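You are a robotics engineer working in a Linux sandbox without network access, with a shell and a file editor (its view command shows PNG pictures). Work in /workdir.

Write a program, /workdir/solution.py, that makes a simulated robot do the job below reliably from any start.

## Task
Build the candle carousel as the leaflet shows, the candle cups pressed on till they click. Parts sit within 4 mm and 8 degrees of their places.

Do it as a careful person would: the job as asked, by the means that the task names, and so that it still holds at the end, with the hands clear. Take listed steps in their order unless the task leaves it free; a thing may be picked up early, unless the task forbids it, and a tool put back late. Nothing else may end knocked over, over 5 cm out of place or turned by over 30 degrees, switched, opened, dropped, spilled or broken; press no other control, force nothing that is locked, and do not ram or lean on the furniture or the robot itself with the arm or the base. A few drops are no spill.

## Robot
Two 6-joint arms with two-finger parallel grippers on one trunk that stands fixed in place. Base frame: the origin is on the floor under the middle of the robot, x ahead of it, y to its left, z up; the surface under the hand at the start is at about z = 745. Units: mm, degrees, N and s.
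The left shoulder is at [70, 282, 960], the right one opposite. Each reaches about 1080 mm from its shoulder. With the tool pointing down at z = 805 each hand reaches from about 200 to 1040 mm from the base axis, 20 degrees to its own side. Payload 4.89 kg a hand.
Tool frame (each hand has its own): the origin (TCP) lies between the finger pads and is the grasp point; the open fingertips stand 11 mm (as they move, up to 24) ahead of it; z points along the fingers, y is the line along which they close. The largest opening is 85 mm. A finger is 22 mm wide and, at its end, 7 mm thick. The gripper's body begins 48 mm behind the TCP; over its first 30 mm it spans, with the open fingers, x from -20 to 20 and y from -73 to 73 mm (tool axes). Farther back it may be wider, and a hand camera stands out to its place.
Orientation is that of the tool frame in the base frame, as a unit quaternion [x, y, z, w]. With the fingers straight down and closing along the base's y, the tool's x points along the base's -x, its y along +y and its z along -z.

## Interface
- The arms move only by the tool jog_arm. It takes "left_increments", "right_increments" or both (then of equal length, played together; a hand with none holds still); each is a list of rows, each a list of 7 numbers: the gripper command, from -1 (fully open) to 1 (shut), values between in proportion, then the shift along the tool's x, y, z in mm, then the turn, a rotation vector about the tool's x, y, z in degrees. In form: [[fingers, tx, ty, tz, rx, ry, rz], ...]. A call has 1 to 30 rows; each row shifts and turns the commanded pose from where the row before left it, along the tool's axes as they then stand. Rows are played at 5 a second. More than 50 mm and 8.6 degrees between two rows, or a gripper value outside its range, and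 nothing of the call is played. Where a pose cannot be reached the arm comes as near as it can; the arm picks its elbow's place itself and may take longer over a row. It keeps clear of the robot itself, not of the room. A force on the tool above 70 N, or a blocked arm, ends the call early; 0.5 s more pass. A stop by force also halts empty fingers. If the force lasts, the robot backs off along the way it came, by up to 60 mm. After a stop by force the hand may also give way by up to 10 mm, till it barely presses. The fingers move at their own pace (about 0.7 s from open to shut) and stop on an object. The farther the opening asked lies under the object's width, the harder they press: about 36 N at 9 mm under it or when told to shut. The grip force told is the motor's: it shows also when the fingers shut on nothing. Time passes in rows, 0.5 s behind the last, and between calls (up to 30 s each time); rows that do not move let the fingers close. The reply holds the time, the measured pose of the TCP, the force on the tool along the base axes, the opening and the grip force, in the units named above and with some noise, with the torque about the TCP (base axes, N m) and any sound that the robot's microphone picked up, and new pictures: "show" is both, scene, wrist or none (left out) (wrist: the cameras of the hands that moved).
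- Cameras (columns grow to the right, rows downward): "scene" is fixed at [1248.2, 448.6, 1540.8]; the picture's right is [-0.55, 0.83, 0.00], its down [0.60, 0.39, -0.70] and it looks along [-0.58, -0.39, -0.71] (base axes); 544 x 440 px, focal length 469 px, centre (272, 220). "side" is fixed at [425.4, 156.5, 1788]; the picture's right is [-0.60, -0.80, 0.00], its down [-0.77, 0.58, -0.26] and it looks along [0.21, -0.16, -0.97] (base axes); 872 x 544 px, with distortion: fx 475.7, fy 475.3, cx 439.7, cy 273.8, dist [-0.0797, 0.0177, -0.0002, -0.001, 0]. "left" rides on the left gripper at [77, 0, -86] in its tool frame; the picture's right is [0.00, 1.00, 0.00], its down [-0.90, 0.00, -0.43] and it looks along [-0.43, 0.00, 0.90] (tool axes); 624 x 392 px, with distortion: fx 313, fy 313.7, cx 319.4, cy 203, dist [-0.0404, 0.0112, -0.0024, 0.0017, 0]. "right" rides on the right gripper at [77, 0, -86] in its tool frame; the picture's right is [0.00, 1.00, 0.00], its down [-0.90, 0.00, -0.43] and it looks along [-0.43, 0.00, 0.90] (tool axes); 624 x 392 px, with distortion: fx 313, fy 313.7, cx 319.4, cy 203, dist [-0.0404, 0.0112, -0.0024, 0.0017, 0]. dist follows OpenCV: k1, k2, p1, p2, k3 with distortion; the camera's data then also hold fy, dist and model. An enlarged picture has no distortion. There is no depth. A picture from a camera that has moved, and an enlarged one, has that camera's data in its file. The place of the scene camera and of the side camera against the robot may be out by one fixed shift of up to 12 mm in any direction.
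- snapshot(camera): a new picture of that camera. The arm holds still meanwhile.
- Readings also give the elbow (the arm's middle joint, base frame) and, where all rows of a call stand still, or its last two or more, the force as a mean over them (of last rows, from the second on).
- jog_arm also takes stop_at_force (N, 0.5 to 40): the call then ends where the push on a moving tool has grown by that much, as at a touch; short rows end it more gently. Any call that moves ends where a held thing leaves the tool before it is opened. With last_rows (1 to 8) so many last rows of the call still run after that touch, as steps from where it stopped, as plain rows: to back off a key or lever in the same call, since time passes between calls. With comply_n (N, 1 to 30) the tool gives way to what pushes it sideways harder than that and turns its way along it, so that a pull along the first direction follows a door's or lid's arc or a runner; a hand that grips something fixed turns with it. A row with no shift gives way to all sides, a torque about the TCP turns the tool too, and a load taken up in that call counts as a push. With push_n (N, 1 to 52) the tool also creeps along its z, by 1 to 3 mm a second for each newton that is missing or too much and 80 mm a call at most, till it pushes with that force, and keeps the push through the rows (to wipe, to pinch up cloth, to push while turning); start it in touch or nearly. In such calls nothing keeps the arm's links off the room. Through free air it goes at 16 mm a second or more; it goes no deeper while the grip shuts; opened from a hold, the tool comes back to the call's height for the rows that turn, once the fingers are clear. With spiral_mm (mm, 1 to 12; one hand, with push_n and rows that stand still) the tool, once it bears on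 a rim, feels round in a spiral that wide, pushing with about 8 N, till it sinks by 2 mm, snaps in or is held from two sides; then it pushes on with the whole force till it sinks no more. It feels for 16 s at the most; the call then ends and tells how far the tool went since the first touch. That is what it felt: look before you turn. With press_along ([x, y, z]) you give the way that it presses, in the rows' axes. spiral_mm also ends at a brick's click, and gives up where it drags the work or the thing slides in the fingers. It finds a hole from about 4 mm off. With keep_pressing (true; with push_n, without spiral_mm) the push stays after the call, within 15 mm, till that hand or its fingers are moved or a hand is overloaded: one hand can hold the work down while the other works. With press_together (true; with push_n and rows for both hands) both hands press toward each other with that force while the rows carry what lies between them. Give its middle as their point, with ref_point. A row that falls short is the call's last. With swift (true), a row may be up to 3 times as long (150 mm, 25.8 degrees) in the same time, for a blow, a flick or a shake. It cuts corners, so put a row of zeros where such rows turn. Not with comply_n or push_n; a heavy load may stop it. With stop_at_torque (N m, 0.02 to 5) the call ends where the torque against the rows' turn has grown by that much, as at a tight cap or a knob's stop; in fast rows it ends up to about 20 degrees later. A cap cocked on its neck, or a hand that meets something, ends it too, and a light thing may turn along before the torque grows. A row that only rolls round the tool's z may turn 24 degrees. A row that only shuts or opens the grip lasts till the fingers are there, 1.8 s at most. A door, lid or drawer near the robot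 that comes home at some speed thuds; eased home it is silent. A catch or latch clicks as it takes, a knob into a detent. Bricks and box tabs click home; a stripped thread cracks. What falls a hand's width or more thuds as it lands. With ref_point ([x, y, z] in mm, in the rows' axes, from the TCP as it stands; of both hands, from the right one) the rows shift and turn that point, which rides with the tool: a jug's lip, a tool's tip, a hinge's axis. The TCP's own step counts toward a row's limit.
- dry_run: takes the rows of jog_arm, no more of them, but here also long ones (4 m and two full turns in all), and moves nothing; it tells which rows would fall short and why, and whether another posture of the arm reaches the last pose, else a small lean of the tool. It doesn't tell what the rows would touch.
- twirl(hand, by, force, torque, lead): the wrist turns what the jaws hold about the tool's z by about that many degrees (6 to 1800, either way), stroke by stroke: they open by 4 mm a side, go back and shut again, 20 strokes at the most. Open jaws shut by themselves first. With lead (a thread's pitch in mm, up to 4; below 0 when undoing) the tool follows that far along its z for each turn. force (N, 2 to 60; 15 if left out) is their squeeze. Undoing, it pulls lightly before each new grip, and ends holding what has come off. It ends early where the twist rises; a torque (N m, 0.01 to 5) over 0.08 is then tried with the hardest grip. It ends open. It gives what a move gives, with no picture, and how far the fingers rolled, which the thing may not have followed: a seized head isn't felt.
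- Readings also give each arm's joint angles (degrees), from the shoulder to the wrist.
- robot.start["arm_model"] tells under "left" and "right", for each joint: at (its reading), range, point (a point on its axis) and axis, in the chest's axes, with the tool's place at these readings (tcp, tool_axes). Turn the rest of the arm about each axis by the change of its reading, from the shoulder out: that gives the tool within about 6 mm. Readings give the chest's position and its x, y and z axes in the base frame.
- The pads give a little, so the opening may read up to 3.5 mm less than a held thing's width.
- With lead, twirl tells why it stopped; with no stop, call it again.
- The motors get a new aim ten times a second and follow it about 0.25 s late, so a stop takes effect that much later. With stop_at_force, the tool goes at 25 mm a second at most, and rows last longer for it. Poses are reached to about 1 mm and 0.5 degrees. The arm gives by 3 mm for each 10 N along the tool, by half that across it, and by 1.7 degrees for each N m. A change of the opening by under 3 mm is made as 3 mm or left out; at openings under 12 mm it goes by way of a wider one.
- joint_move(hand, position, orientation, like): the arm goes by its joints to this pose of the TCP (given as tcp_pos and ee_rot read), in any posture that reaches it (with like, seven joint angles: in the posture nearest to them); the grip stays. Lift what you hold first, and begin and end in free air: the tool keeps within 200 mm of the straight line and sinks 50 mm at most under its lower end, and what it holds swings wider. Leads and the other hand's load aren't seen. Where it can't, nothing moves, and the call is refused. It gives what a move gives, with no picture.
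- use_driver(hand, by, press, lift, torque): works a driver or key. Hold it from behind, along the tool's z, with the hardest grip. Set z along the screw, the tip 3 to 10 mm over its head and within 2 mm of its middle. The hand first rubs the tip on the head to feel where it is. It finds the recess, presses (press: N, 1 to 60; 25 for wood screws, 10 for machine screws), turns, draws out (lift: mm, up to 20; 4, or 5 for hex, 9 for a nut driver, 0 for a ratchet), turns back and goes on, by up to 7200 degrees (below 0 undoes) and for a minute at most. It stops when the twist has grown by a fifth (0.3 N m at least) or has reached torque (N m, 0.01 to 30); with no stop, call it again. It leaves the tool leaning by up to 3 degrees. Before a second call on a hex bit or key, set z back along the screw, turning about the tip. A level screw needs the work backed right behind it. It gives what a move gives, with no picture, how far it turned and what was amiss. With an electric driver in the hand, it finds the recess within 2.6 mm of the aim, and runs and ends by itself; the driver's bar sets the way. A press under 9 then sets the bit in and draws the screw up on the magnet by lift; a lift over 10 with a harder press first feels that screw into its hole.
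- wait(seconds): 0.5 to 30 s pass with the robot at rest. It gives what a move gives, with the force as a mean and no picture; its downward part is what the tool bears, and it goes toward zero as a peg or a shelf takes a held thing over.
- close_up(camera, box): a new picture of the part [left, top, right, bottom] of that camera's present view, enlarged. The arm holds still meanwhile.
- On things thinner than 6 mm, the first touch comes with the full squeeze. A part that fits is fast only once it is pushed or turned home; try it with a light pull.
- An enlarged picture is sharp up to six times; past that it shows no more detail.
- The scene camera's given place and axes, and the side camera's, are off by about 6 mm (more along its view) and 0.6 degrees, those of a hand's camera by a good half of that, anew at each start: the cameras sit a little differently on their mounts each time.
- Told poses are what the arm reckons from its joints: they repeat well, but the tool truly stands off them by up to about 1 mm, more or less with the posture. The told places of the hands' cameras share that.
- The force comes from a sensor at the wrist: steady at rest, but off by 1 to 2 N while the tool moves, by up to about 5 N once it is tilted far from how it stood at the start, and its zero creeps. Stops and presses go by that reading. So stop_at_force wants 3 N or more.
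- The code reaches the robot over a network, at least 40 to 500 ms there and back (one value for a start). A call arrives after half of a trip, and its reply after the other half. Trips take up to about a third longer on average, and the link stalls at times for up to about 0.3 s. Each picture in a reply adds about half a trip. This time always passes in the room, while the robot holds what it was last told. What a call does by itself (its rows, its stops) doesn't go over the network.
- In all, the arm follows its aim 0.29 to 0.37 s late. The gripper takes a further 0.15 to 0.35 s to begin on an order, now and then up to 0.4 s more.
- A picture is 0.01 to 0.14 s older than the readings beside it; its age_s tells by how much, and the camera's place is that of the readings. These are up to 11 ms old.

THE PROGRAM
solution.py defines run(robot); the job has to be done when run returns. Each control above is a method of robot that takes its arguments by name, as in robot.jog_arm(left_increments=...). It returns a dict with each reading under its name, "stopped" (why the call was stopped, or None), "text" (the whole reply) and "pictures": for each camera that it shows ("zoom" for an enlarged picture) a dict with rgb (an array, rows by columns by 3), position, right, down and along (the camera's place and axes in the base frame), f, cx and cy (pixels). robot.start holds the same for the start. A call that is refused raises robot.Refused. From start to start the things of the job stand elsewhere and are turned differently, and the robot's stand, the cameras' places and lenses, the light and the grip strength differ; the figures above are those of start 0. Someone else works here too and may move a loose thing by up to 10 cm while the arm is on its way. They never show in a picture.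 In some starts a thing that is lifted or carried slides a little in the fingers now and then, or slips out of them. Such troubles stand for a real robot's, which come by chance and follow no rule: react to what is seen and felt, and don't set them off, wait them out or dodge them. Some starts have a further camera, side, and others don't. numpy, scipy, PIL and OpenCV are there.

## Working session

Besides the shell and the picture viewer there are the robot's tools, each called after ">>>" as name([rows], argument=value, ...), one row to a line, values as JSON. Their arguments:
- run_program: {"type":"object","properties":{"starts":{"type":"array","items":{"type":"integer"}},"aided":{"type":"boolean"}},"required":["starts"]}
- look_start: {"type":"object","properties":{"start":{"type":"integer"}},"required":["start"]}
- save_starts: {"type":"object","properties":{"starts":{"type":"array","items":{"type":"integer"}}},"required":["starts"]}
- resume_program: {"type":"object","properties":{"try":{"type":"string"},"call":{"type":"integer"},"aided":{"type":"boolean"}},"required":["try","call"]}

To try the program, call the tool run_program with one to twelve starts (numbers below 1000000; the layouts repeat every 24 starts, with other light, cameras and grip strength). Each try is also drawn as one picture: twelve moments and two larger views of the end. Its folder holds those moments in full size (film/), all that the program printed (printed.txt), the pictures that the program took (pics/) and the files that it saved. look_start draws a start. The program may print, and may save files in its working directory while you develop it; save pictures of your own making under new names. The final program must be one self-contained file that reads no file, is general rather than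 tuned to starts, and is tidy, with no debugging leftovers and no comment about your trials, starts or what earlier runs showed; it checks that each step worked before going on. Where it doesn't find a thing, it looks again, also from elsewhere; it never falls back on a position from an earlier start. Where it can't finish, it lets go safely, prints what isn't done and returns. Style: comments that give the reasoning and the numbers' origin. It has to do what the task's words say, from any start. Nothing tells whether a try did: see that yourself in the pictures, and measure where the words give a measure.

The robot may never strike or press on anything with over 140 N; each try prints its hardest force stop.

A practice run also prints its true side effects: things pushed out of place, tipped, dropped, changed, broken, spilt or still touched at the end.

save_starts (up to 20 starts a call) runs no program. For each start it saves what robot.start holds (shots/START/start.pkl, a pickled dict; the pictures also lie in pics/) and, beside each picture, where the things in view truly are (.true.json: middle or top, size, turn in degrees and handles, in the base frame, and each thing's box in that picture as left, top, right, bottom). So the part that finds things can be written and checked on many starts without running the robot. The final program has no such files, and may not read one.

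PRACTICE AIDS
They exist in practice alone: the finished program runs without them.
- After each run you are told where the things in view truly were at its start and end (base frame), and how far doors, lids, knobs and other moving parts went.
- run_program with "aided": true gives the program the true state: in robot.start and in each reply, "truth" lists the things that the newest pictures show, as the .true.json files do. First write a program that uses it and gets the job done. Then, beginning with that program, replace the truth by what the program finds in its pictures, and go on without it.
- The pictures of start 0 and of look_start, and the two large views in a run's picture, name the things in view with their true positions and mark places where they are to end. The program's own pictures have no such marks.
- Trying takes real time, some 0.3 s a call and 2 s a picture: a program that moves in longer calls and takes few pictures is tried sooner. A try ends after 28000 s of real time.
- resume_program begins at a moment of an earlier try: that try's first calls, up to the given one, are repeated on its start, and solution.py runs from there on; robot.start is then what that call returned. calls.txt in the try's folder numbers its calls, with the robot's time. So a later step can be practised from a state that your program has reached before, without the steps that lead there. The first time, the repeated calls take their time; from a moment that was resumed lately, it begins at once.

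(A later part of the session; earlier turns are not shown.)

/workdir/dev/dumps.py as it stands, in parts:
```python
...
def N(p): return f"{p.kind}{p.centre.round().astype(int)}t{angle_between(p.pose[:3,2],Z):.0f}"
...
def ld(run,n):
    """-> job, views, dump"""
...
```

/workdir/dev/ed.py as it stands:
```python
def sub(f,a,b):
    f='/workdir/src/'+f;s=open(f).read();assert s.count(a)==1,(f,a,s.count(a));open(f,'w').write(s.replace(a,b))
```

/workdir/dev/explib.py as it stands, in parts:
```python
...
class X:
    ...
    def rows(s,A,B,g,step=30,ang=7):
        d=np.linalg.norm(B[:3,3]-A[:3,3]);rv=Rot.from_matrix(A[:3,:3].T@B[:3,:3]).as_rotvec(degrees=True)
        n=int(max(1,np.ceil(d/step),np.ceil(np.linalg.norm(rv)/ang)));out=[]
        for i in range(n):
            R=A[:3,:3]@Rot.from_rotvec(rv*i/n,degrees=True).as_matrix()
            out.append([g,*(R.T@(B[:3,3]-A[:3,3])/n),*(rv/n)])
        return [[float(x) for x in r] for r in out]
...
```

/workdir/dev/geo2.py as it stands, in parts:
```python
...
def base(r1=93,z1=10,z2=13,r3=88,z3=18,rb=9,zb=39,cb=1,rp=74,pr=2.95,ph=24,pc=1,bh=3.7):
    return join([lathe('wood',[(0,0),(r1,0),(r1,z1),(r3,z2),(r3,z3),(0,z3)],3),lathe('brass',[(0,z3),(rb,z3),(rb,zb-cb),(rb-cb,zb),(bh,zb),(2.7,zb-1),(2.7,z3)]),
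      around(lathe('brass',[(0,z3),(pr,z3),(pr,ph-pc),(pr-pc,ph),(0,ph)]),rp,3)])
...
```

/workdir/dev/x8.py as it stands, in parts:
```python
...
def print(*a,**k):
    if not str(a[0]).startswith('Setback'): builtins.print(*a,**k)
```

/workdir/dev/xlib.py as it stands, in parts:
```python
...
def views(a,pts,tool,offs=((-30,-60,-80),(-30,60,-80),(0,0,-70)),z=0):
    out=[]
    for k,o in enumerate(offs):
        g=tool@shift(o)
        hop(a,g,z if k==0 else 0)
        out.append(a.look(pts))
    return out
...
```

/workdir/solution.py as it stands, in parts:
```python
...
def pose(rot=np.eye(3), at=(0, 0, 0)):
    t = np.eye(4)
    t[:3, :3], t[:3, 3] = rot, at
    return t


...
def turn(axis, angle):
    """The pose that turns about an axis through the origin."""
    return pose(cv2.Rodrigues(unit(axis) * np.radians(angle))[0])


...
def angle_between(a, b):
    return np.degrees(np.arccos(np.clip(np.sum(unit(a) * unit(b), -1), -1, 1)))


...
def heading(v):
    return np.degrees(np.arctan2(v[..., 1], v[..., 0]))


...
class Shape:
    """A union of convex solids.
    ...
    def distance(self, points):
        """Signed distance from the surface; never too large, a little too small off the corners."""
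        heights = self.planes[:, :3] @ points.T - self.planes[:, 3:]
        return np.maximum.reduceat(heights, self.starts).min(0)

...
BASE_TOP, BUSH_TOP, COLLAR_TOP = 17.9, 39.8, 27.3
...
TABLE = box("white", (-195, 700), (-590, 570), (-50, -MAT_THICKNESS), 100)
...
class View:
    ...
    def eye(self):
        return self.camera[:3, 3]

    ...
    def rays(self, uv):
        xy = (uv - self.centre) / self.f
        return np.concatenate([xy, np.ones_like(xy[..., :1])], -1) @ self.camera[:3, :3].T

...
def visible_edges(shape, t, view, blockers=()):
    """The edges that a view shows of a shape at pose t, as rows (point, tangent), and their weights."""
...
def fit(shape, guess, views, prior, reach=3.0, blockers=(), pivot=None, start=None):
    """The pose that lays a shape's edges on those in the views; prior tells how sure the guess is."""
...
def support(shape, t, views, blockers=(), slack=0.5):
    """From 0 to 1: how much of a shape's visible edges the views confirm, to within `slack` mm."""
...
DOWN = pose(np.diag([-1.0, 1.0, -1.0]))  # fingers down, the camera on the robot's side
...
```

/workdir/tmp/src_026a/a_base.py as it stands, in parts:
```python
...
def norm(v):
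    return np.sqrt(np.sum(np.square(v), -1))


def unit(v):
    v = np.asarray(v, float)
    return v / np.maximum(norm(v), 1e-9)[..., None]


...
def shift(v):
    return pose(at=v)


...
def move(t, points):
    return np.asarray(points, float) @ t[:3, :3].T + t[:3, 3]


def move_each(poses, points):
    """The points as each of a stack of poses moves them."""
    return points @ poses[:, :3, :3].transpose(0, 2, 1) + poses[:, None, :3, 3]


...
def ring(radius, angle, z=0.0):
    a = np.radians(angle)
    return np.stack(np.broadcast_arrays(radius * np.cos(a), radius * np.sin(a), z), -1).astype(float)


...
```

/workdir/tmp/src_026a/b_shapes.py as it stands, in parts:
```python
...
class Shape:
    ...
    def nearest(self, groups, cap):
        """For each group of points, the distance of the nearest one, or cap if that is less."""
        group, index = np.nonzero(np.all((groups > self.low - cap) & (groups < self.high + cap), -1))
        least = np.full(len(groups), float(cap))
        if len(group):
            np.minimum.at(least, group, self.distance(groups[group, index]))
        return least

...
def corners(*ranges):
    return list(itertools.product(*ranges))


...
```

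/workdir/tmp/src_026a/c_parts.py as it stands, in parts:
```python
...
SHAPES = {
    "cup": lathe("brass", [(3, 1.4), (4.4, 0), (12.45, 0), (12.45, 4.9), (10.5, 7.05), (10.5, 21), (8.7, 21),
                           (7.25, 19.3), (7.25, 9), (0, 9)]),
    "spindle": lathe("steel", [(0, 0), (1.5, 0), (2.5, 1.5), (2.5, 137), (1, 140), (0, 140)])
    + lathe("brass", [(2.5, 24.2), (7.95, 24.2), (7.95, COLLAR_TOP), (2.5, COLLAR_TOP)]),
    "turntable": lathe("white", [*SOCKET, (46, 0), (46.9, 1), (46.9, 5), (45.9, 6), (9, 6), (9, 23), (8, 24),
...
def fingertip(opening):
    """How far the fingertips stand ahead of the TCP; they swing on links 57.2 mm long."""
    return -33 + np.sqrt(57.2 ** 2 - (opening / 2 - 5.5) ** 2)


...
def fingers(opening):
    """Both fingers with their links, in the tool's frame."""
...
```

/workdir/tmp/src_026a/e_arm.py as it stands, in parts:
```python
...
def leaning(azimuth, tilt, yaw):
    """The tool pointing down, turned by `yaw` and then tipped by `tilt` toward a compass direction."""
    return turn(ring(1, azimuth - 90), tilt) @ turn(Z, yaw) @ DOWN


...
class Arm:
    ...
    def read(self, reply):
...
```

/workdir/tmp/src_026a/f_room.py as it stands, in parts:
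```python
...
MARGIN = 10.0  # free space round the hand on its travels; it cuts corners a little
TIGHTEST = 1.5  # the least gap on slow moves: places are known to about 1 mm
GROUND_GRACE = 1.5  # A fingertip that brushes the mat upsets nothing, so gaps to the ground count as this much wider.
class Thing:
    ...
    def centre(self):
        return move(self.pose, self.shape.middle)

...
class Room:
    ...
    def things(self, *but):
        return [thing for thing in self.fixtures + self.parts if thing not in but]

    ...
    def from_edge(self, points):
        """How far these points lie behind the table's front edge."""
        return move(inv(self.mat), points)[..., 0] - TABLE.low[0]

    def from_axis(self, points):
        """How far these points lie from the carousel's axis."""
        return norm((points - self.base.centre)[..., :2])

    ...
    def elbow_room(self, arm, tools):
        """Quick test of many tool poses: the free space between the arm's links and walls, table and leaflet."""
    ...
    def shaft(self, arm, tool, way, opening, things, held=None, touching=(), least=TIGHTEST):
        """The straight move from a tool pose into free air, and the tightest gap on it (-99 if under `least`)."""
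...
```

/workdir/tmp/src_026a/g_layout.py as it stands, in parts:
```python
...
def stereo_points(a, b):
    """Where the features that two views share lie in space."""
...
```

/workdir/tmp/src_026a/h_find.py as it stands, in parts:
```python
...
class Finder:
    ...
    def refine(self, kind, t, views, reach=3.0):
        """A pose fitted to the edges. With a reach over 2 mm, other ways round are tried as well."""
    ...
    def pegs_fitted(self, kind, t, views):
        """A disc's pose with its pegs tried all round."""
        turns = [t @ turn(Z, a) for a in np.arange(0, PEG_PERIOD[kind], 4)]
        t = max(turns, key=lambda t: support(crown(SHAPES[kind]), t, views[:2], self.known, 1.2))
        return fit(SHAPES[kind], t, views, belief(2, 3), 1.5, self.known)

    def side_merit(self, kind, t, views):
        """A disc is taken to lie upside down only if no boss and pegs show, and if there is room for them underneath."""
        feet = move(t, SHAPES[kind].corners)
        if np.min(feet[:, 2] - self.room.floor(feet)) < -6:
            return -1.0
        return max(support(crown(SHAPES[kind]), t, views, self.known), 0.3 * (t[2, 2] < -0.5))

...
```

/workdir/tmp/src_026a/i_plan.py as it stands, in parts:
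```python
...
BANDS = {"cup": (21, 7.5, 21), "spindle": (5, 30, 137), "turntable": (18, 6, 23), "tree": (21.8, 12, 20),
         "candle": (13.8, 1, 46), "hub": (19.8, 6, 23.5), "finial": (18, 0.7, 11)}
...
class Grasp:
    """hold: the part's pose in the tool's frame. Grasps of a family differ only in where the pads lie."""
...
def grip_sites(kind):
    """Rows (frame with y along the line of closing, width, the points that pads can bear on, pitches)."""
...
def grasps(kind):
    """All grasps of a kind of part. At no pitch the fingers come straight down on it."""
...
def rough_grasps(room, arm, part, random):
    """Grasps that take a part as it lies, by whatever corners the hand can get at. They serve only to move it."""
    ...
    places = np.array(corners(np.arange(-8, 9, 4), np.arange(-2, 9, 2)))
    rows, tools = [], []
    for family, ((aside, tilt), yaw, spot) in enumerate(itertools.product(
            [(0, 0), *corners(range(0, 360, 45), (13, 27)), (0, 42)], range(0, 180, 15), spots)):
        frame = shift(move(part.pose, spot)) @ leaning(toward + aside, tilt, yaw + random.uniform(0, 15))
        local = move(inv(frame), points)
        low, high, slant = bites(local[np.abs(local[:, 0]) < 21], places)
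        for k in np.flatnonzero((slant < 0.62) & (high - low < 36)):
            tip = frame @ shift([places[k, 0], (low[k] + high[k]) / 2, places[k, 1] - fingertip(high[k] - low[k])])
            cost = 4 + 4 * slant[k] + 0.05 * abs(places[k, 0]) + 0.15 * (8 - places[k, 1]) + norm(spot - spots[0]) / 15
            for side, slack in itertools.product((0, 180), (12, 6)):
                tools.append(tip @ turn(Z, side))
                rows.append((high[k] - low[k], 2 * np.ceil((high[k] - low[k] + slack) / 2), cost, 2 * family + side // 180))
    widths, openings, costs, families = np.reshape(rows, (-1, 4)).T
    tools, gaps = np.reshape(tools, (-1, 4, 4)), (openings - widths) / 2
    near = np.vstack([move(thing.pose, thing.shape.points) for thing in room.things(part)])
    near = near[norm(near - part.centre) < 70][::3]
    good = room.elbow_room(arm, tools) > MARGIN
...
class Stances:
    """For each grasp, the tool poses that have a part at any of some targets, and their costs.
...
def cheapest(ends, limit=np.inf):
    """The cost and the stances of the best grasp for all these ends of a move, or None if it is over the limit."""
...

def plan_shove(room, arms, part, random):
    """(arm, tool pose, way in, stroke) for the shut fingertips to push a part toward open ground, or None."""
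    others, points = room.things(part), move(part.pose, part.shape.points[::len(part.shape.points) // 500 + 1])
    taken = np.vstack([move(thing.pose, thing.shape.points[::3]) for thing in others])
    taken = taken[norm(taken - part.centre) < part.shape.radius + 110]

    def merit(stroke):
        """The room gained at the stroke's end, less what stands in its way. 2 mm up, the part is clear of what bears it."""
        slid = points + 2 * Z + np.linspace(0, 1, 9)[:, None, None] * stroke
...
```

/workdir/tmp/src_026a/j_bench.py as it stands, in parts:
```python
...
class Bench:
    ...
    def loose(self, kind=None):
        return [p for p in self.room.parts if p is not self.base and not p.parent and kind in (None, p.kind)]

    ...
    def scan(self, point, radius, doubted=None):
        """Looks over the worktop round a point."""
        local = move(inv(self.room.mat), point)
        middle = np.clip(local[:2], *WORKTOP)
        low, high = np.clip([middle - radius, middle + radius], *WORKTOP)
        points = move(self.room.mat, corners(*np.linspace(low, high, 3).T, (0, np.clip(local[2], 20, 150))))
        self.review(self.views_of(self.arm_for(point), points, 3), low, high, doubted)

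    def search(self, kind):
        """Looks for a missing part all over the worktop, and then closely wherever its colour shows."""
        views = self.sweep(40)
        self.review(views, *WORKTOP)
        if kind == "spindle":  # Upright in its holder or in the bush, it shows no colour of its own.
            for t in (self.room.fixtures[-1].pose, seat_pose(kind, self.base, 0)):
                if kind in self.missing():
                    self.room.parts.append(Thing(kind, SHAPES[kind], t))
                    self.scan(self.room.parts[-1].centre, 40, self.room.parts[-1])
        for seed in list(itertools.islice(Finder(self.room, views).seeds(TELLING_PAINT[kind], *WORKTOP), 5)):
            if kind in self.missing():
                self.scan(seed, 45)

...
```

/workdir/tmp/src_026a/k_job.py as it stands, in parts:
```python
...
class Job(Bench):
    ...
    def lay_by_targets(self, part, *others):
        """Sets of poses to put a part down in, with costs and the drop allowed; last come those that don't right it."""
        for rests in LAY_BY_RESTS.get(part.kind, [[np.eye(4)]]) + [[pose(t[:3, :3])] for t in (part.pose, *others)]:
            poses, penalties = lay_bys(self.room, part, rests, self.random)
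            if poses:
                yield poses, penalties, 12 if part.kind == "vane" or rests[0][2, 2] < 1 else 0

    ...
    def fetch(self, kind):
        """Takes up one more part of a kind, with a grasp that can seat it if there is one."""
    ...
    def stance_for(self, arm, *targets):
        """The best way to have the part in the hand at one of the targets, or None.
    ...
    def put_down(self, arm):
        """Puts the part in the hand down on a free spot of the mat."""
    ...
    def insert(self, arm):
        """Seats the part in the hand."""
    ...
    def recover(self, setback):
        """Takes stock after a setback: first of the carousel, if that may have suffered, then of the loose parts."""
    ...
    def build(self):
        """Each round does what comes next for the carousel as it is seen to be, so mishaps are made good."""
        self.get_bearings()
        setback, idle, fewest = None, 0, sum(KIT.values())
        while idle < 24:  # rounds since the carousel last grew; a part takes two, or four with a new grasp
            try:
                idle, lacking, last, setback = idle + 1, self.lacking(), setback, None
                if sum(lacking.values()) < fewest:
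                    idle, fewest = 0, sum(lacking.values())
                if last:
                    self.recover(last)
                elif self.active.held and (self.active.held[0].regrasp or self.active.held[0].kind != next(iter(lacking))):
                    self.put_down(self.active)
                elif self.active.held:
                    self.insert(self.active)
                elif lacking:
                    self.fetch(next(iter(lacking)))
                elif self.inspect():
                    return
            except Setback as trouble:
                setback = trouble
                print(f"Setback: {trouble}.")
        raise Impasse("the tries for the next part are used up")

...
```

```bash
cd /workdir/dev; cat > /tmp/e.py <<'E'
from ed import sub
sub('j_bench.py','self.scan(seed, 45)','self.scan(seed, 25 + 1.5 * SHAPES[kind].radius)')
s=open('/workdir/src/i_plan.py').read()
i=s.index('def plan_shove')
s=s[:i]+'''def shove_merit(room, part, points, stroke):
    """The room that a part gains by a stroke, less what stands in its way. 2 mm up, it is clear of what bears it."""
    slid = points + 2 * Z + np.linspace(0, 1, 9)[:, None, None] * stroke
    gaps = [thing.shape.nearest(move(inv(thing.pose), slid), 20) for thing in room.things(part)]
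    gaps = np.min([*gaps, room.leaflet.nearest(slid, 20), room.ground.nearest(slid, 20) + 18], 0)
    end = part.centre + stroke
    freedom = min(room.from_axis(end), 130) + min(room.from_edge(end), 120) + room.leaflet.nearest(end[None, None], 80)[0]
    return gaps[-1] + 4 * min(gaps.min() - min(gaps[0], 0), 0) + freedom / 3


def plan_shove(room, arms, part, random):
    """(arm, tool pose, way in, stroke) for the shut fingertips to push a part toward open ground, or None."""
    others, points = room.things(part), move(part.pose, part.shape.points[::len(part.shape.points) // 500 + 1])
    taken = np.vstack([move(thing.pose, thing.shape.points[::3]) for thing in others])
    taken = taken[norm(taken - part.centre) < part.shape.radius + 110]
    strokes = [ring(length, a) for length, a in corners((20, 35, 50), range(0, 360, 20))]
    strokes.sort(key=lambda stroke: random.uniform(0, 5) - shove_merit(room, part, points, stroke))
    for stroke, arm in itertools.product(strokes[:30], arms):
        ahead = (points - part.centre) @ unit(stroke)
        back = points[np.argmin(ahead + norm(points - part.centre - np.outer(ahead, unit(stroke))))]
        # Hands at random, upright or leaning, with their tips just behind the part and deep enough to catch it.
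        draws = random.uniform((8, 0, 0, -10, 0), (18, 6, 360, 55, 360), (300, 5))
        tools = np.array([shift(back - behind * unit(stroke) - deep * Z) @ leaning(azimuth, max(tilt, 0), yaw)
                          for behind, deep, azimuth, tilt, yaw in draws]) @ shift(-fingertip(0) * Z)
        tools = tools[np.argsort(tools[:, 2, 3] * 0.2 + tools[:, 2, 2])]
        for share, near in ((0, np.vstack([taken, points])), (1, taken), (0.5, taken)):
            moved = shift(share * stroke) @ tools
            free = fingers(0).nearest(move_each(inv(moved), near), 2) > TIGHTEST
            tools = tools[free & (room.elbow_room(arm, moved) > MARGIN)]
        for tool in tools[:12]:
            path = np.array([shift(share * stroke) @ tool for share in np.linspace(0, 1, 11)])
            if room.gaps(arm, path, 0, things=others).min() >= TIGHTEST:
                way, gap = room.shaft(arm, tool, -tool[:3, 2], 0, room.things())
                if gap >= TIGHTEST:
                    return arm, tool, way, stroke
    return None
'''
open('/workdir/src/i_plan.py','w').write(s)
E
PYTHONPATH=. python3 /tmp/e.py; grep -n "shove" ../runs/025_start267/log.txt | head; cat dumps.py lib.py
```

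```text
98:  520   98   > shove turntable[803 -68 781]t161 d031
99:  520   99    shove plan ('left', array([-40.9,  40.6,  10.4]), array([ 0.7, -0.4, -0.6]), array([ 38.3, -32.1,   0. ])) 0.5s
531: 2231  308   > shove vane[968  90 752]t9 d173
532: 2231  310    shove plan ('left', array([ 11.2, -50.7,   0.6]), array([ 0.3, -0.3, -0.9]), array([ 3.5, 19.7,  0. ])) 2.0s
550: 2282  317   > shove vane[965 106 753]t1 d179
551: 2282  320    shove plan ('left', array([-11. , -23.5,   2.3]), array([ 0.1, -0.6, -0.8]), array([17.5, 30.3,  0. ])) 2.6s
569: 2330  327   > shove vane[983 135 751]t26 d185
570: 2330  335    shove plan None 7.8s
581: 2355  338   > shove vane[984 135 750]t26 d189
582: 2355  343    shove plan None 5.8s
from lib import *
from fake import Fake
def N(p): return f"{p.kind}{p.centre.round().astype(int)}t{angle_between(p.pose[:3,2],Z):.0f}"
def P(t): return f"{t[:3,3].round(1)}{np.degrees(rotvec(t)).round(1)}"
def DD(a,b): return (offset(a,b)*[1,1,1,57.3,57.3,57.3]).round(1)
def rundir(run): return sorted(glob.glob(f'/workdir/runs/{run}' if '_' in str(run) else f'/workdir/runs/*_start{run}'))[-1]
def unview(d):
    c=d['told'];rgb=cv2.imdecode(d['jpg'],1)
    v=View(dict(rgb=rgb,position=c[:3,3],right=c[:3,0],down=c[:3,1],along=c[:3,2],f=d['f'],cx=d['centre'][0],cy=d['centre'][1]));v.camera=d['camera'];v.tool=d['tool'];v.tint=d['tint']
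    v.blockers=[(fingers(round(d['opening'])),v.tool)]+([(SHAPES[d['held'][0]],v.tool@d['held'][1])] if d['held'] else []);return v
def ld(run,n):
    """-> job, views, dump"""
    rd=rundir(run);D=pickle.load(open(glob.glob(f'{rd}/d{n:03d}_*.pkl')[0],'rb'));S=D['state'];s=int(rd.split('start')[-1].split('_')[0])
    j=Job.__new__(Job);r=Fake(s%24)
    if os.path.exists(rd+'/start.pkl'): r.start.update(pickle.load(open(rd+'/start.pkl','rb')))
    j.arms=[Arm(r,h) for h in ('left','right')];j.room=room=Room(j.arms,S['mat']);j.random=np.random.default_rng(2)
    room.leaflet=hull('white',S['leaflet'],50);room.clutter=S['clutter']
    room.parts=[Thing(k,getshape(k),t) for k,t,_,_ in S['parts']]
    for p,(_,_,par,seat) in zip(room.parts,S['parts']): p.parent=None if par is None else room.parts[par];p.seat=seat
    j.base=room.base=room.parts[0];j.ready=[];j.active=None
    for a,d in zip(j.arms,S['arms']):
        for k in ('at','aim','mount','bias','tint','opening','asked','way_out'): setattr(a,k,d[k])
        r.r[a.name+'_tcp_pos']=a.aim[:3,3]-a.bias;r.r[a.name+'_ee_rot']=Rotation.from_matrix(a.aim[:3,:3]).as_quat();r.r[a.name+'_grip_width']=a.opening
        if d['ready']: j.ready.append(a)
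        if d['active']: j.active=a;a.out=True
        if d['held']: k,h,w,o,t=d['held'];a.held=(Thing(k,SHAPES[k],t),h);a.grasp=Grasp(h,w,o);a.held[0].regrasp=S['regrasp']
    return j,[unview(v) for v in D['views']],D
def show(j,views,out,items=None,cols=2,k=1,raw=False):
    ims=[]
    for v in views:
        if raw: ims.append(overlay(v,[],k=k));continue
        its=items if items is not None else j.room.blockers()
        im=overlay(v,its,blockers=(),k=k)
        ims.append(im)
    while len(ims)%cols: ims.append(np.zeros_like(ims[0]))
    h,w=ims[0].shape[:2];ims=[cv2.resize(i,(w,h)) for i in ims]
    cv2.imwrite('/workdir/tmp/'+out,np.vstack([np.hstack(ims[i:i+cols]) for i in range(0,len(ims),cols)]))
import sys,os,pickle,glob,time
sys.path.insert(0,'/workdir');sys.path.insert(0,'/workdir/dev')
for _f in sorted(glob.glob('/workdir/src/*.py')):
    exec(compile(open(_f).read(),_f,'exec'),globals())
from mont import mont
from util import truth,matframe
np.set_printoptions(precision=2,suppress=True,linewidth=170)
def overlay(view,items,crop=None,blockers=(),k=1,gamma=0.7):
    im=(255*(view.rgb[...,::-1]/255.)**gamma).astype(np.uint8)
    if k!=1: im=cv2.resize(im,None,fx=k,fy=k,interpolation=cv2.INTER_CUBIC)
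    im=np.ascontiguousarray(im)
    for shape,t in items:
        e,w=visible_edges(shape,t,view,blockers)
        if not len(e): continue
        a=view.project(move(t,e[:,:3]-0.3*e[:,3:6]));b=view.project(move(t,e[:,:3]+0.3*e[:,3:6]))
        for p,q,ww in zip(a,b,w):
            cv2.line(im,tuple((((p+.5)*k-.5)*16).astype(int).tolist()),tuple((((q+.5)*k-.5)*16).astype(int).tolist()),(0,255,255) if ww==1 else (255,0,255),1,cv2.LINE_AA,4)
    return im
def undist(p):
    if p.get('dist') is None or not np.any(p['dist']): return p
    K=np.array([[p['f'],0,p['cx']],[0,p.get('fy',p['f']),p['cy']],[0,0,1.]]);K2=K.copy();K2[1,1]=p['f']
    return {**p,'rgb':cv2.undistort(p['rgb'],K,np.array(p['dist']),None,K2),'dist':None}
def mkview(d):
    c=d['told'];v=View(dict(rgb=d['rgb'],position=c[:3,3],right=c[:3,0],down=c[:3,1],along=c[:3,2],f=d['f'],cx=d['centre'][0],cy=d['centre'][1]));v.camera=d['camera'];return v
def getshape(k): return BASE if k=='base' else SHAPES[k]
def unpack(x):
    if isinstance(x,dict) and 'rgb' in x:
        v=mkview(x);v.tool=x['tool'];v.blockers=[(fingers(round(x.get('opening',0))),v.tool)] if v.tool is not None else [];return v
    if isinstance(x,list): return [unpack(y) for y in x]
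    return x
def load(run): return {k:unpack(v) for k,v in pickle.load(open(glob.glob(f'/workdir/runs/*{run}/dump.pkl')[-1],'rb')).items()}
def recal(D):
    for h in ('left','right'):
        if ('cal',h) in D:
            vs,own,m,b=D['cal',h]
            for v in vs: v.camera=v.told
            m1,b1=fit_mount(D['mat']@BASE_ON_MAT,3,vs)
            for v in D['leaf']+sum(D['tiles'],[]):
                if np.allclose(v.told@m,v.camera,atol=1e-6): v.camera=v.told@m1
            D['cal',h]=(vs,own,m1,b1);D['base']=b1
    return D
KIND={'chime candle':'candle','fir tree':'tree','fan hub':'hub','fan vane':'vane','finial':'finial','spindle':'spindle','turntable':'turntable'}
RUNS=[96,100,102,106,110,111,113,114,117]
def scene(s):
    D=recal(load(f'start{s}'));vs=sum(D['tiles'],[]);T=matframe(s)
    mat=shift([*D['base'][:2,3],754.4])@turn(Z,heading(T[:3,0]))@inv(BASE_ON_MAT)
    room=Room([],mat);room.parts.append(Thing('base',BASE,D['base']));room.leaflet=find_leaflet(D['leaf'],mat)
    for h in ('left','right'):
        if ('cal',h) in D:
            tint=mat_tint(D['cal',h][0],mat,room.blockers())
            for v in vs+D['cal',h][0]:
                if np.allclose(v.told@D['cal',h][2],v.camera,atol=1e-6): v.tint=tint
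    return room,vs,D
def tcentre(kind,t): return move(t,SHAPES[kind].middle-[0,0,3*(kind=='candle')])
def compare(s,found):
    tr=truth(s);out=[]
    for o in tr:
        k=KIND[o['name']];c=[f for f in found if f.kind==k];f=min(c,key=lambda f:norm(tcentre(k,f.pose)-o['centre']),default=None)
        d=norm(tcentre(k,f.pose)-o['centre']) if f is not None else 999
        if d>10: out.append(f"MISSING {k} {o['centre']} tilt {o['tilt']}");continue
        tilt=angle_between(f.pose[:3,2],Z);dt=min(abs(tilt-o['tilt']),abs(180-tilt-o['tilt']) if k=='vane' else 999)
        if d>2.5 or dt>5 or f.edges<.65: out.append(f"poor {k} d {d:.1f} tilt {tilt:.0f}/{o['tilt']} e {f.edges:.2f} c {f.colour:.2f}")
    out.append('cups '+' '.join(f"({angle_between(f.pose[:3,2],Z):.0f}deg z{f.centre[2]:.0f} e{f.edges:.2f} c{f.colour:.2f})" for f in found if f.kind=='cup'))
    return out
```

```bash
cd /workdir; awk 'length > 120 {print FILENAME":"FNR":"$0}' src/*.py
```

```text
src/f_room.py:80:        """From 0 to about 1, the harm if a part fell from these points: it may bounce off the table or into the carousel."""
src/f_room.py:82:        return np.maximum(1 - self.from_edge(points) / scatter, 0) + 0.35 * np.clip((150 - self.from_axis(points)) / 60, 0, 1)
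src/f_room.py:155:        """Rows for a straight move through free air, or None. Near an end that is low or tight, the way may be so too."""
src/f_room.py:162:            rising, sinking = (np.cumprod(g < MARGIN - 1).astype(bool) & (g >= max(g[0], -20) - 1) for g in (gaps, gaps[::-1]))
src/f_room.py:229:        for shape, t in [(fingers(round(arm.opening)), np.eye(4))] + ([(arm.held[0].shape, arm.held[1])] if arm.held else []):
src/f_room.py:237:            apart = np.min([np.full(len(eyes), 35.0)] + [angle_between(eyes - centre, eyes[k] - centre) for k in chosen], 0)
src/g_layout.py:85:    points = move(inv(mat), np.vstack([np.zeros((0, 3))] + [stereo_points(*two) for two in itertools.combinations(views, 2)]))
src/g_layout.py:91:    flat = (np.abs(normals @ points.T - np.sum(normals * a, 1, keepdims=True)) < 3) & (np.abs(normals[:, 2:] - 0.5) < 0.3)
src/h_find.py:41:    return Shape(list(itertools.compress(shape.solids, shape.coats == paint)), [paint], shape.edges[:0], shape.skin[own], shape.paint[own])
src/h_find.py:61:        beyond = np.any((local < TABLE.low) | (local > TABLE.high), 1, where=[True, True, False]) | (view.rays(uv)[:, 2] > 0)
src/h_find.py:201:            steps = random.normal(size=(len(poses), 6)) * size * np.r_[1, 1, 0.7, np.array([1, 1, 1.5]) / max(shape.radius, 25)]
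src/h_find.py:214:            t = max((shift(collar) @ r @ shift(-COLLAR_TOP * Z) for r in turns), key=lambda t: support(shape, t, views[:2], slack=2))
src/h_find.py:217:            sides = [self.pegs_fitted(kind, side, views) for side in (t, t @ shift(6 * Z) @ turn(X, 180))[:1 + (reach > 2)]]
src/h_find.py:230:        """A disc is taken to lie upside down only if no boss and pegs show, and if there is room for them underneath."""
src/h_find.py:243:        if all(s.edges < 0.6 for s in seen):  # The colour of a squat part tells where it is, but hardly which way it points.
src/h_find.py:248:                    seen.append(self.refine(kind, max(turns, key=lambda t: support(shape, t, views[:2], slack=1.8)), views))
src/i_plan.py:13:BITE_SPOTS = {kind: np.outer([(low + high) / 2, *{"spindle": (10, 50, 125), "tree": (4, 30), "candle": (3, 44)}.get(kind, ())], Z)
src/i_plan.py:25:        # Shut farther than this, the fingers are empty. The pads give by 3.5 mm; in a rough grasp the part may twist too.
src/i_plan.py:34:                for roll, yaw, width, x, z in ((0, 0, 11.1, 7, 7), (0, 90, 15.1, 5, 7), (90, 0, 15, 7, 5)) for side in (0, 180)]
src/i_plan.py:66:    if len(patch) < 15 and abs(rot[2, 2]) < 0.6:  # To stand a short part up, the fingers have to clear its side and its foot.
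src/i_plan.py:68:    chosen = {int(np.argmin(costs - weight * shifts @ side)) for side in ahead for weight in (0.01, 0.12, 0.25, 0.45, 0.65, 1)}
src/i_plan.py:85:                        unseen = 0.6 * (move(hold, shape.middle)[0] > 18)  # A blade on the camera's side is out of view.
src/i_plan.py:131:                rows.append((high[k] - low[k], 2 * np.ceil((high[k] - low[k] + slack) / 2), cost, 2 * family + side // 180))
src/i_plan.py:140:            gaps[some] = np.min([gaps[some], room.ground.nearest(move_each(tools[some], hand.points[::3]), 6) + GROUND_GRACE,
src/i_plan.py:145:    return [Grasp(inv(tools[k]) @ part.pose, widths[k], int(openings[k]), costs[k], -1 - families[k], True) for k in best]
src/i_plan.py:149:    """What has become of a rough hold: the pads' distance tells whether the part has twisted till it lies flat on them."""
src/i_plan.py:151:    frame, flat, *_ = min(grip_sites(kind), key=lambda site: angle_between(site[0][:3, 1], closing) + 20 * abs(site[1] - width))
src/i_plan.py:203:        self.costs[good] = (0.3 * (angle_between(self.tools[good][:, :3, 2], -Z) / 45) ** 2 + np.maximum(35 - q[:, 2], 0) / 20
src/i_plan.py:218:            some = [i for i in np.argsort(self.totals[g]) if np.isfinite(self.totals[g, i]) and not self.tested[g, i]][:10]
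src/i_plan.py:228:                    lift, gap = room.shaft(arm, tool, unit(Z + slant * outward), grasp.width, others, (part, grasp.hold), touching, self.least)
src/i_plan.py:266:        result = some and cheapest([Stances(room, arm, part, some, [part.pose]), Stances(room, arm, part, some, *targets)],
src/i_plan.py:282:    costs = np.maximum(60 - free, 0) / 15 + np.abs(away - 220) / 200 + norm(grid - part.centre) / 250 + np.maximum(150 - room.from_edge(grid), 0) / 40
src/i_plan.py:283:    costs[(free < norm(move(rests[0], part.shape.corners - part.shape.middle)[:, :2]).max() + 8) | (away < 150)] = np.inf
src/i_plan.py:289:        lying = shift(-move(rest, part.shape.middle) * [1, 1, 0] - move(rest, part.shape.corners)[:, 2].min() * Z) @ rest
src/i_plan.py:292:            # The next grasp comes from the part's top, which had best lean toward the robot. A vane's leans to its left.
src/i_plan.py:305:    freedom = min(room.from_axis(end), 130) + min(room.from_edge(end), 120) + room.leaflet.nearest(end[None, None], 80)[0]
src/j_bench.py:154:            turns = [leaning(heading(behind.mean(0) - arm.kin.shoulder), tilt, heading(mat[:3, 0])) for tilt in (30, 15)]
src/j_bench.py:274:            spin = max(range(-half, half, 3), key=lambda a: support(shape, t @ turn(Z, a), views[:2], blockers, 1.2) - abs(a) / 5000)
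src/j_bench.py:284:        poses = np.array([shift(move(self.room.mat, [x, y, 0]) - self.room.mat[:3, 3]) for x in steps for y in steps]) @ self.base.pose
src/k_job.py:39:        """(arm, stance for taking, stance for putting): to a seat if some grasp serves for that, or else to a lay-by."""
src/k_job.py:43:            part.pose = part.pose @ turn(Z, heading(part.pose[2, :3]))  # One of the spins then has the fingers close level.
src/k_job.py:49:            options = sum((rough_grasps(self.room, other, part, self.random) for other in self.ready), grasps(part.kind))
src/k_job.py:99:        if len(visible_edges(part.shape, t, view, blockers)[0]) > 30 and support(part.shape, t, [view], blockers) < 0.35:
src/k_job.py:143:            guess = max((guess @ turn(Z, a) for a in sorted(range(-20, 21, 2), key=abs)), key=lambda t: support(shape, t, [view]))
src/k_job.py:149:        poses = [fit(shape, guess, [view], prior, reach, pivot=pivot) for prior, reach in ((firm, 2), (sagged, 5), (swung, 5))]
src/k_job.py:185:        stance = next(filter(None, (self.stance_for(arm, *targets) for targets in self.lay_by_targets(part, DOWN @ hold))), None)
src/k_job.py:271:        """Draws the finial over the base's middle: the spindle has play in its bush, and the first vanes made it lean."""
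src/k_job.py:296:                elif self.active.held and (self.active.held[0].regrasp or self.active.held[0].kind != next(iter(lacking))):
```

```bash
cd /workdir/dev; export OMP_NUM_THREADS=1 OPENBLAS_NUM_THREADS=1; cat > t48.py <<'E'
from dumps import *
for a in sys.argv[1:]:
    r,n,kind=a.split(':');j,v,D=ld(r,int(n));room=j.room
    for part in j.loose(kind):
        if part.centre[0]<940 and kind=='vane': continue
        for k in range(3):
            t1=time.time();p=plan_shove(room,j.ready,part,j.random)
            print(N(part),'   shove',p and (p[0].name,(move(p[1],fingertip(0)*Z)-part.centre).round(),p[1][:3,2].round(2),p[2].round(),p[3].round()),'%.1fs'%(time.time()-t1))
E
python3 t48.py 025_start267:173:vane 025_start267:31:turntable
```

```text
vane[968  90 752]t9    shove None 5.3s
vane[968  90 752]t9    shove None 5.4s
vane[968  90 752]t9    shove None 6.5s
turntable[803 -68 781]t161    shove ('left', array([-43.,  43.,   8.]), array([ 0.51, -0.39, -0.77]), array([-31.,  24.,  46.]), array([ 38., -32.,   0.])) 0.6s
turntable[803 -68 781]t161    shove ('left', array([-42.,  41.,  10.]), array([ 0.65, -0.38, -0.66]), array([-46.,  27.,  46.]), array([ 38., -32.,   0.])) 0.6s
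turntable[803 -68 781]t161    shove ('left', array([-43.,  42.,   7.]), array([ 0.32, -0.67, -0.67]), array([-22.,  47.,  47.]), array([ 38., -32.,   0.])) 0.6s
```

```bash
cd /workdir/dev; cat > /tmp/e.py <<'E'
from ed import sub
f='f_room.py'
sub(f,'"""From 0 to about 1, the harm if a part fell from these points: it may bounce off the table or into the carousel."""',
      '"""From 0 to about 1, the harm of a fall from these points: off the table, or into the carousel."""')
sub(f,'''        return np.maximum(1 - self.from_edge(points) / scatter, 0) + 0.35 * np.clip((150 - self.from_axis(points)) / 60, 0, 1)
''','''        return (np.maximum(1 - self.from_edge(points) / scatter, 0)
                + 0.35 * np.clip((150 - self.from_axis(points)) / 60, 0, 1))
''')
sub(f,'"""Rows for a straight move through free air, or None. Near an end that is low or tight, the way may be so too."""',
      '"""Rows for a straight move through free air, or None. Near a low or tight end, the way may be so too."""')
sub(f,'''            rising, sinking = (np.cumprod(g < MARGIN - 1).astype(bool) & (g >= max(g[0], -20) - 1) for g in (gaps, gaps[::-1]))
''','''            rising, sinking = (np.cumprod(g < MARGIN - 1).astype(bool) & (g >= max(g[0], -20) - 1)
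                               for g in (gaps, gaps[::-1]))
''')
sub(f,'''        for shape, t in [(fingers(round(arm.opening)), np.eye(4))] + ([(arm.held[0].shape, arm.held[1])] if arm.held else []):
''','''        load = [(arm.held[0].shape, arm.held[1])] if arm.held else []
        for shape, t in [(fingers(round(arm.opening)), np.eye(4)), *load]:
''')
sub(f,'''            apart = np.min([np.full(len(eyes), 35.0)] + [angle_between(eyes - centre, eyes[k] - centre) for k in chosen], 0)
''','''            angles = [angle_between(eyes - centre, eyes[k] - centre) for k in chosen]
            apart = np.min([np.full(len(eyes), 35.0), *angles], 0)
''')
f='g_layout.py'
sub(f,'''    points = move(inv(mat), np.vstack([np.zeros((0, 3))] + [stereo_points(*two) for two in itertools.combinations(views, 2)]))
''','''    found = [stereo_points(*two) for two in itertools.combinations(views, 2)]
    points = move(inv(mat), np.vstack([np.zeros((0, 3)), *found]))
''')
sub(f,'''    flat = (np.abs(normals @ points.T - np.sum(normals * a, 1, keepdims=True)) < 3) & (np.abs(normals[:, 2:] - 0.5) < 0.3)
''','''    flat = np.abs(normals @ points.T - np.sum(normals * a, 1, keepdims=True)) < 3
    flat &= np.abs(normals[:, 2:] - 0.5) < 0.3  # The easel leans back, so its normal points a little upward.
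''')
f='h_find.py'
sub(f,'''    return Shape(list(itertools.compress(shape.solids, shape.coats == paint)), [paint], shape.edges[:0], shape.skin[own], shape.paint[own])
''','''    solids = list(itertools.compress(shape.solids, shape.coats == paint))
    return Shape(solids, [paint], shape.edges[:0], shape.skin[own], shape.paint[own])
''')
sub(f,'''        beyond = np.any((local < TABLE.low) | (local > TABLE.high), 1, where=[True, True, False]) | (view.rays(uv)[:, 2] > 0)
''','''        beyond = np.any(((local < TABLE.low) | (local > TABLE.high))[:, :2], 1) | (view.rays(uv)[:, 2] > 0)
''')
sub(f,'''            steps = random.normal(size=(len(poses), 6)) * size * np.r_[1, 1, 0.7, np.array([1, 1, 1.5]) / max(shape.radius, 25)]
''','''            spread = size * np.r_[1, 1, 0.7, np.array([1, 1, 1.5]) / max(shape.radius, 25)]
            steps = random.normal(size=(len(poses), 6)) * spread
''')
sub(f,'''            t = max((shift(collar) @ r @ shift(-COLLAR_TOP * Z) for r in turns), key=lambda t: support(shape, t, views[:2], slack=2))
''','''            t = max((shift(collar) @ r @ shift(-COLLAR_TOP * Z) for r in turns),
                    key=lambda t: support(shape, t, views[:2], slack=2))
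''')
sub(f,'''            sides = [self.pegs_fitted(kind, side, views) for side in (t, t @ shift(6 * Z) @ turn(X, 180))[:1 + (reach > 2)]]
            t = max(sides, key=lambda t: self.side_merit(kind, t, views))
''','''            sides = [t, t @ shift(6 * Z) @ turn(X, 180)] if reach > 2 else [t]
            t = max((self.pegs_fitted(kind, t, views) for t in sides), key=lambda t: self.side_merit(kind, t, views))
''')
sub(f,'"""A disc is taken to lie upside down only if no boss and pegs show, and if there is room for them underneath."""',
      '"""A disc counts as upside down only if no boss and pegs show, and if there is room for them underneath."""')
sub(f,'''        if all(s.edges < 0.6 for s in seen):  # The colour of a squat part tells where it is, but hardly which way it points.
''','''        if all(s.edges < 0.6 for s in seen):  # A squat part's colour tells where it is, but hardly which way it points.
''')
sub(f,'''                    seen.append(self.refine(kind, max(turns, key=lambda t: support(shape, t, views[:2], slack=1.8)), views))
''','''                    best = max(turns, key=lambda t: support(shape, t, views[:2], slack=1.8))
                    seen.append(self.refine(kind, best, views))
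''')
f='i_plan.py'
sub(f,'''BITE_SPOTS = {kind: np.outer([(low + high) / 2, *{"spindle": (10, 50, 125), "tree": (4, 30), "candle": (3, 44)}.get(kind, ())], Z)
              for kind, (_, low, high) in BANDS.items()}
''','''OTHER_HEIGHTS = {"spindle": (10, 50, 125), "tree": (4, 30), "candle": (3, 44)}
BITE_SPOTS = {kind: np.outer([(low + high) / 2, *OTHER_HEIGHTS.get(kind, ())], Z)
              for kind, (_, low, high) in BANDS.items()}
''')
sub(f,"# Shut farther than this, the fingers are empty. The pads give by 3.5 mm; in a rough grasp the part may twist too.",
      "# Shut farther than this, the fingers are empty. The pads give by 3.5 mm; in a rough grasp a part may twist.")
sub(f,'''                for roll, yaw, width, x, z in ((0, 0, 11.1, 7, 7), (0, 90, 15.1, 5, 7), (90, 0, 15, 7, 5)) for side in (0, 180)]
''','''                for roll, yaw, width, x, z in ((0, 0, 11.1, 7, 7), (0, 90, 15.1, 5, 7), (90, 0, 15, 7, 5))
                for side in (0, 180)]
''')
sub(f,'''    if len(patch) < 15 and abs(rot[2, 2]) < 0.6:  # To stand a short part up, the fingers have to clear its side and its foot.
''','''    # To stand up a part whose band is under 15 mm long, the fingers have to clear both its side and its foot.
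    if len(patch) < 15 and abs(rot[2, 2]) < 0.6:
''')
sub(f,'''    chosen = {int(np.argmin(costs - weight * shifts @ side)) for side in ahead for weight in (0.01, 0.12, 0.25, 0.45, 0.65, 1)}
''','''    chosen = {int(np.argmin(costs - weight * shifts @ side))
              for side in ahead for weight in (0.01, 0.12, 0.25, 0.45, 0.65, 1)}
''')
sub(f,'''                        unseen = 0.6 * (move(hold, shape.middle)[0] > 18)  # A blade on the camera's side is out of view.
''','''                        unseen = 0.6 * (move(hold, shape.middle)[0] > 18)  # A blade under the camera is out of view.
''')
sub(f,'''                rows.append((high[k] - low[k], 2 * np.ceil((high[k] - low[k] + slack) / 2), cost, 2 * family + side // 180))
''','''                rows.append((width, 2 * np.ceil((width + slack) / 2), cost, 2 * family + side // 180))
''')
sub(f,'''            tip = frame @ shift([places[k, 0], (low[k] + high[k]) / 2, places[k, 1] - fingertip(high[k] - low[k])])
''','''            width = high[k] - low[k]
            tip = frame @ shift([places[k, 0], (low[k] + high[k]) / 2, places[k, 1] - fingertip(width)])
''')
sub(f,'''            gaps[some] = np.min([gaps[some], room.ground.nearest(move_each(tools[some], hand.points[::3]), 6) + GROUND_GRACE,
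                                 hand.nearest(move_each(inv(tools[some]), np.vstack([near, points[::6]])), 6)], 0)
''','''            to_ground = room.ground.nearest(move_each(tools[some], hand.points[::3]), 6) + GROUND_GRACE
            to_things = hand.nearest(move_each(inv(tools[some]), np.vstack([near, points[::6]])), 6)
            gaps[some] = np.min([gaps[some], to_ground, to_things], 0)
''')
sub(f,'''    return [Grasp(inv(tools[k]) @ part.pose, widths[k], int(openings[k]), costs[k], -1 - families[k], True) for k in best]
''','''    return [Grasp(inv(tools[k]) @ part.pose, widths[k], int(openings[k]), costs[k], -1 - families[k], rough=True)
            for k in best]
''')
sub(f,'''"""What has become of a rough hold: the pads' distance tells whether the part has twisted till it lies flat on them."""''',
      '''"""What has become of a rough hold: the pads' distance tells whether the part has twisted to lie flat on them."""''')
sub(f,'''    frame, flat, *_ = min(grip_sites(kind), key=lambda site: angle_between(site[0][:3, 1], closing) + 20 * abs(site[1] - width))
''','''    frame, flat, *_ = min(grip_sites(kind),
                          key=lambda site: angle_between(site[0][:3, 1], closing) + 20 * abs(site[1] - width))
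''')
sub(f,'''        self.costs[good] = (0.3 * (angle_between(self.tools[good][:, :3, 2], -Z) / 45) ** 2 + np.maximum(35 - q[:, 2], 0) / 20
                            + 0.3 * np.abs(q[:, 5]) / 180 + np.maximum(np.abs(q[:, 5]) - 160, 0) / 10
                            + np.maximum(np.abs(q[:, 4] - 90) - 50, 0) / 20)
''','''        self.costs[good] = (0.3 * (angle_between(self.tools[good][:, :3, 2], -Z) / 45) ** 2
                            + np.maximum(35 - q[:, 2], 0) / 20 + np.maximum(np.abs(q[:, 4] - 90) - 50, 0) / 20
                            + 0.3 * np.abs(q[:, 5]) / 180 + np.maximum(np.abs(q[:, 5]) - 160, 0) / 10)
''')
sub(f,'''            some = [i for i in np.argsort(self.totals[g]) if np.isfinite(self.totals[g, i]) and not self.tested[g, i]][:10]
''','''            untested = np.isfinite(self.totals[g]) & ~self.tested[g]
            some = [i for i in np.argsort(self.totals[g]) if untested[i]][:10]
''')
sub(f,'''                    lift, gap = room.shaft(arm, tool, unit(Z + slant * outward), grasp.width, others, (part, grasp.hold), touching, self.least)
''','''                    lift, gap = room.shaft(arm, tool, unit(Z + slant * outward), grasp.width, others,
                                           (part, grasp.hold), touching, self.least)
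''')
sub(f,'''        result = some and cheapest([Stances(room, arm, part, some, [part.pose]), Stances(room, arm, part, some, *targets)],
                                   limit - handicap)
''','''        result = some and cheapest([Stances(room, arm, part, some, [part.pose]),
                                    Stances(room, arm, part, some, *targets)], limit - handicap)
''')
sub(f,'''    costs = np.maximum(60 - free, 0) / 15 + np.abs(away - 220) / 200 + norm(grid - part.centre) / 250 + np.maximum(150 - room.from_edge(grid), 0) / 40
    costs[(free < norm(move(rests[0], part.shape.corners - part.shape.middle)[:, :2]).max() + 8) | (away < 150)] = np.inf
''','''    costs = (np.maximum(60 - free, 0) / 15 + np.abs(away - 220) / 200 + norm(grid - part.centre) / 250
             + np.maximum(150 - room.from_edge(grid), 0) / 40)
    footprint = norm(move(rests[0], part.shape.corners - part.shape.middle)[:, :2]).max()
    costs[(free < footprint + 8) | (away < 150)] = np.inf
''')
sub(f,'''        lying = shift(-move(rest, part.shape.middle) * [1, 1, 0] - move(rest, part.shape.corners)[:, 2].min() * Z) @ rest
''','''        lowest = move(rest, part.shape.corners)[:, 2].min()
        lying = shift(-move(rest, part.shape.middle) * [1, 1, 0] - lowest * Z) @ rest
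''')
sub(f,"# The next grasp comes from the part's top, which had best lean toward the robot. A vane's leans to its left.",
      "# The next grasp comes from the top, which had best lean toward the robot. A vane's leans to its left.")
sub(f,'''    freedom = min(room.from_axis(end), 130) + min(room.from_edge(end), 120) + room.leaflet.nearest(end[None, None], 80)[0]
''','''    freedom = np.minimum([room.from_axis(end), room.from_edge(end), *room.leaflet.distance(end[None])], [130, 120, 80])
''')
sub(f,"+ freedom / 3","+ freedom.sum() / 3")
f='j_bench.py'
sub(f,'''            turns = [leaning(heading(behind.mean(0) - arm.kin.shoulder), tilt, heading(mat[:3, 0])) for tilt in (30, 15)]
''','''            toward = heading(behind.mean(0) - arm.kin.shoulder)
            turns = [leaning(toward, tilt, heading(mat[:3, 0])) for tilt in (30, 15)]
''')
sub(f,'''            spin = max(range(-half, half, 3), key=lambda a: support(shape, t @ turn(Z, a), views[:2], blockers, 1.2) - abs(a) / 5000)
''','''            spin = max(range(-half, half, 3),
                       key=lambda a: support(shape, t @ turn(Z, a), views[:2], blockers, 1.2) - abs(a) / 5000)
''')
sub(f,'''        poses = np.array([shift(move(self.room.mat, [x, y, 0]) - self.room.mat[:3, 3]) for x in steps for y in steps]) @ self.base.pose
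''','''        poses = np.array([shift(self.room.mat[:3, :2] @ xy) for xy in corners(steps, steps)]) @ self.base.pose
''')
f='k_job.py'
sub(f,'"""(arm, stance for taking, stance for putting): to a seat if some grasp serves for that, or else to a lay-by."""',
      '"""(arm, stance for taking, stance for putting): to a seat if some grasp serves for that, or to a lay-by."""')
sub(f,'''            part.pose = part.pose @ turn(Z, heading(part.pose[2, :3]))  # One of the spins then has the fingers close level.
''','''            part.pose = part.pose @ turn(Z, heading(part.pose[2, :3]))  # so that one spin has the fingers close level
''')
sub(f,'''            options = sum((rough_grasps(self.room, other, part, self.random) for other in self.ready), grasps(part.kind))
''','''            rough = [g for other in self.ready for g in rough_grasps(self.room, other, part, self.random)]
            options = grasps(part.kind) + rough
''')
sub(f,'''        if len(visible_edges(part.shape, t, view, blockers)[0]) > 30 and support(part.shape, t, [view], blockers) < 0.35:
''','''        in_view = len(visible_edges(part.shape, t, view, blockers)[0]) > 30
        if in_view and support(part.shape, t, [view], blockers) < 0.35:
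''')
sub(f,'''            guess = max((guess @ turn(Z, a) for a in sorted(range(-20, 21, 2), key=abs)), key=lambda t: support(shape, t, [view]))
''','''            rolled = [guess @ turn(Z, a) for a in sorted(range(-20, 21, 2), key=abs)]
            guess = max(rolled, key=lambda t: support(shape, t, [view]))
''')
sub(f,'''        poses = [fit(shape, guess, [view], prior, reach, pivot=pivot) for prior, reach in ((firm, 2), (sagged, 5), (swung, 5))]
''','''        poses = [fit(shape, guess, [view], prior, reach, pivot=pivot)
                 for prior, reach in ((firm, 2), (sagged, 5), (swung, 5))]
''')
sub(f,'''        stance = next(filter(None, (self.stance_for(arm, *targets) for targets in self.lay_by_targets(part, DOWN @ hold))), None)
''','''        stances = (self.stance_for(arm, *targets) for targets in self.lay_by_targets(part, DOWN @ hold))
        stance = next(filter(None, stances), None)
''')
sub(f,'"""Draws the finial over the base\'s middle: the spindle has play in its bush, and the first vanes made it lean."""',
      '"""Draws the finial over the base\'s middle: the spindle has play in its bush, and the vanes made it lean."""')
sub(f,'''                if last:
                    self.recover(last)
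                elif self.active.held and (self.active.held[0].regrasp or self.active.held[0].kind != next(iter(lacking))):
                    self.put_down(self.active)
                elif self.active.held:
                    self.insert(self.active)
                elif lacking:
                    self.fetch(next(iter(lacking)))
''','''                due, held = next(iter(lacking), None), self.active.held
                if last:
                    self.recover(last)
                elif held and (held[0].regrasp or held[0].kind != due):
                    self.put_down(self.active)
                elif held:
                    self.insert(self.active)
                elif due:
                    self.fetch(due)
''')
E
PYTHONPATH=. python3 /tmp/e.py; cd ..; awk 'length > 120 {print FILENAME":"FNR":"$0}' src/*.py; python3 dev/build.py dev/trace.py; dev/smoke.sh; python3 -m pyflakes solution.py 2>&1 | head
```

```text
Not done, as no hand camera gets a clear view of the base. Not in the carousel: 3 x cup, 1 x spindle, 1 x turntable, 3 x tree, 3 x candle, 1 x hub, 6 x vane, 1 x finial.
python3.13: No module named pyflakes
```

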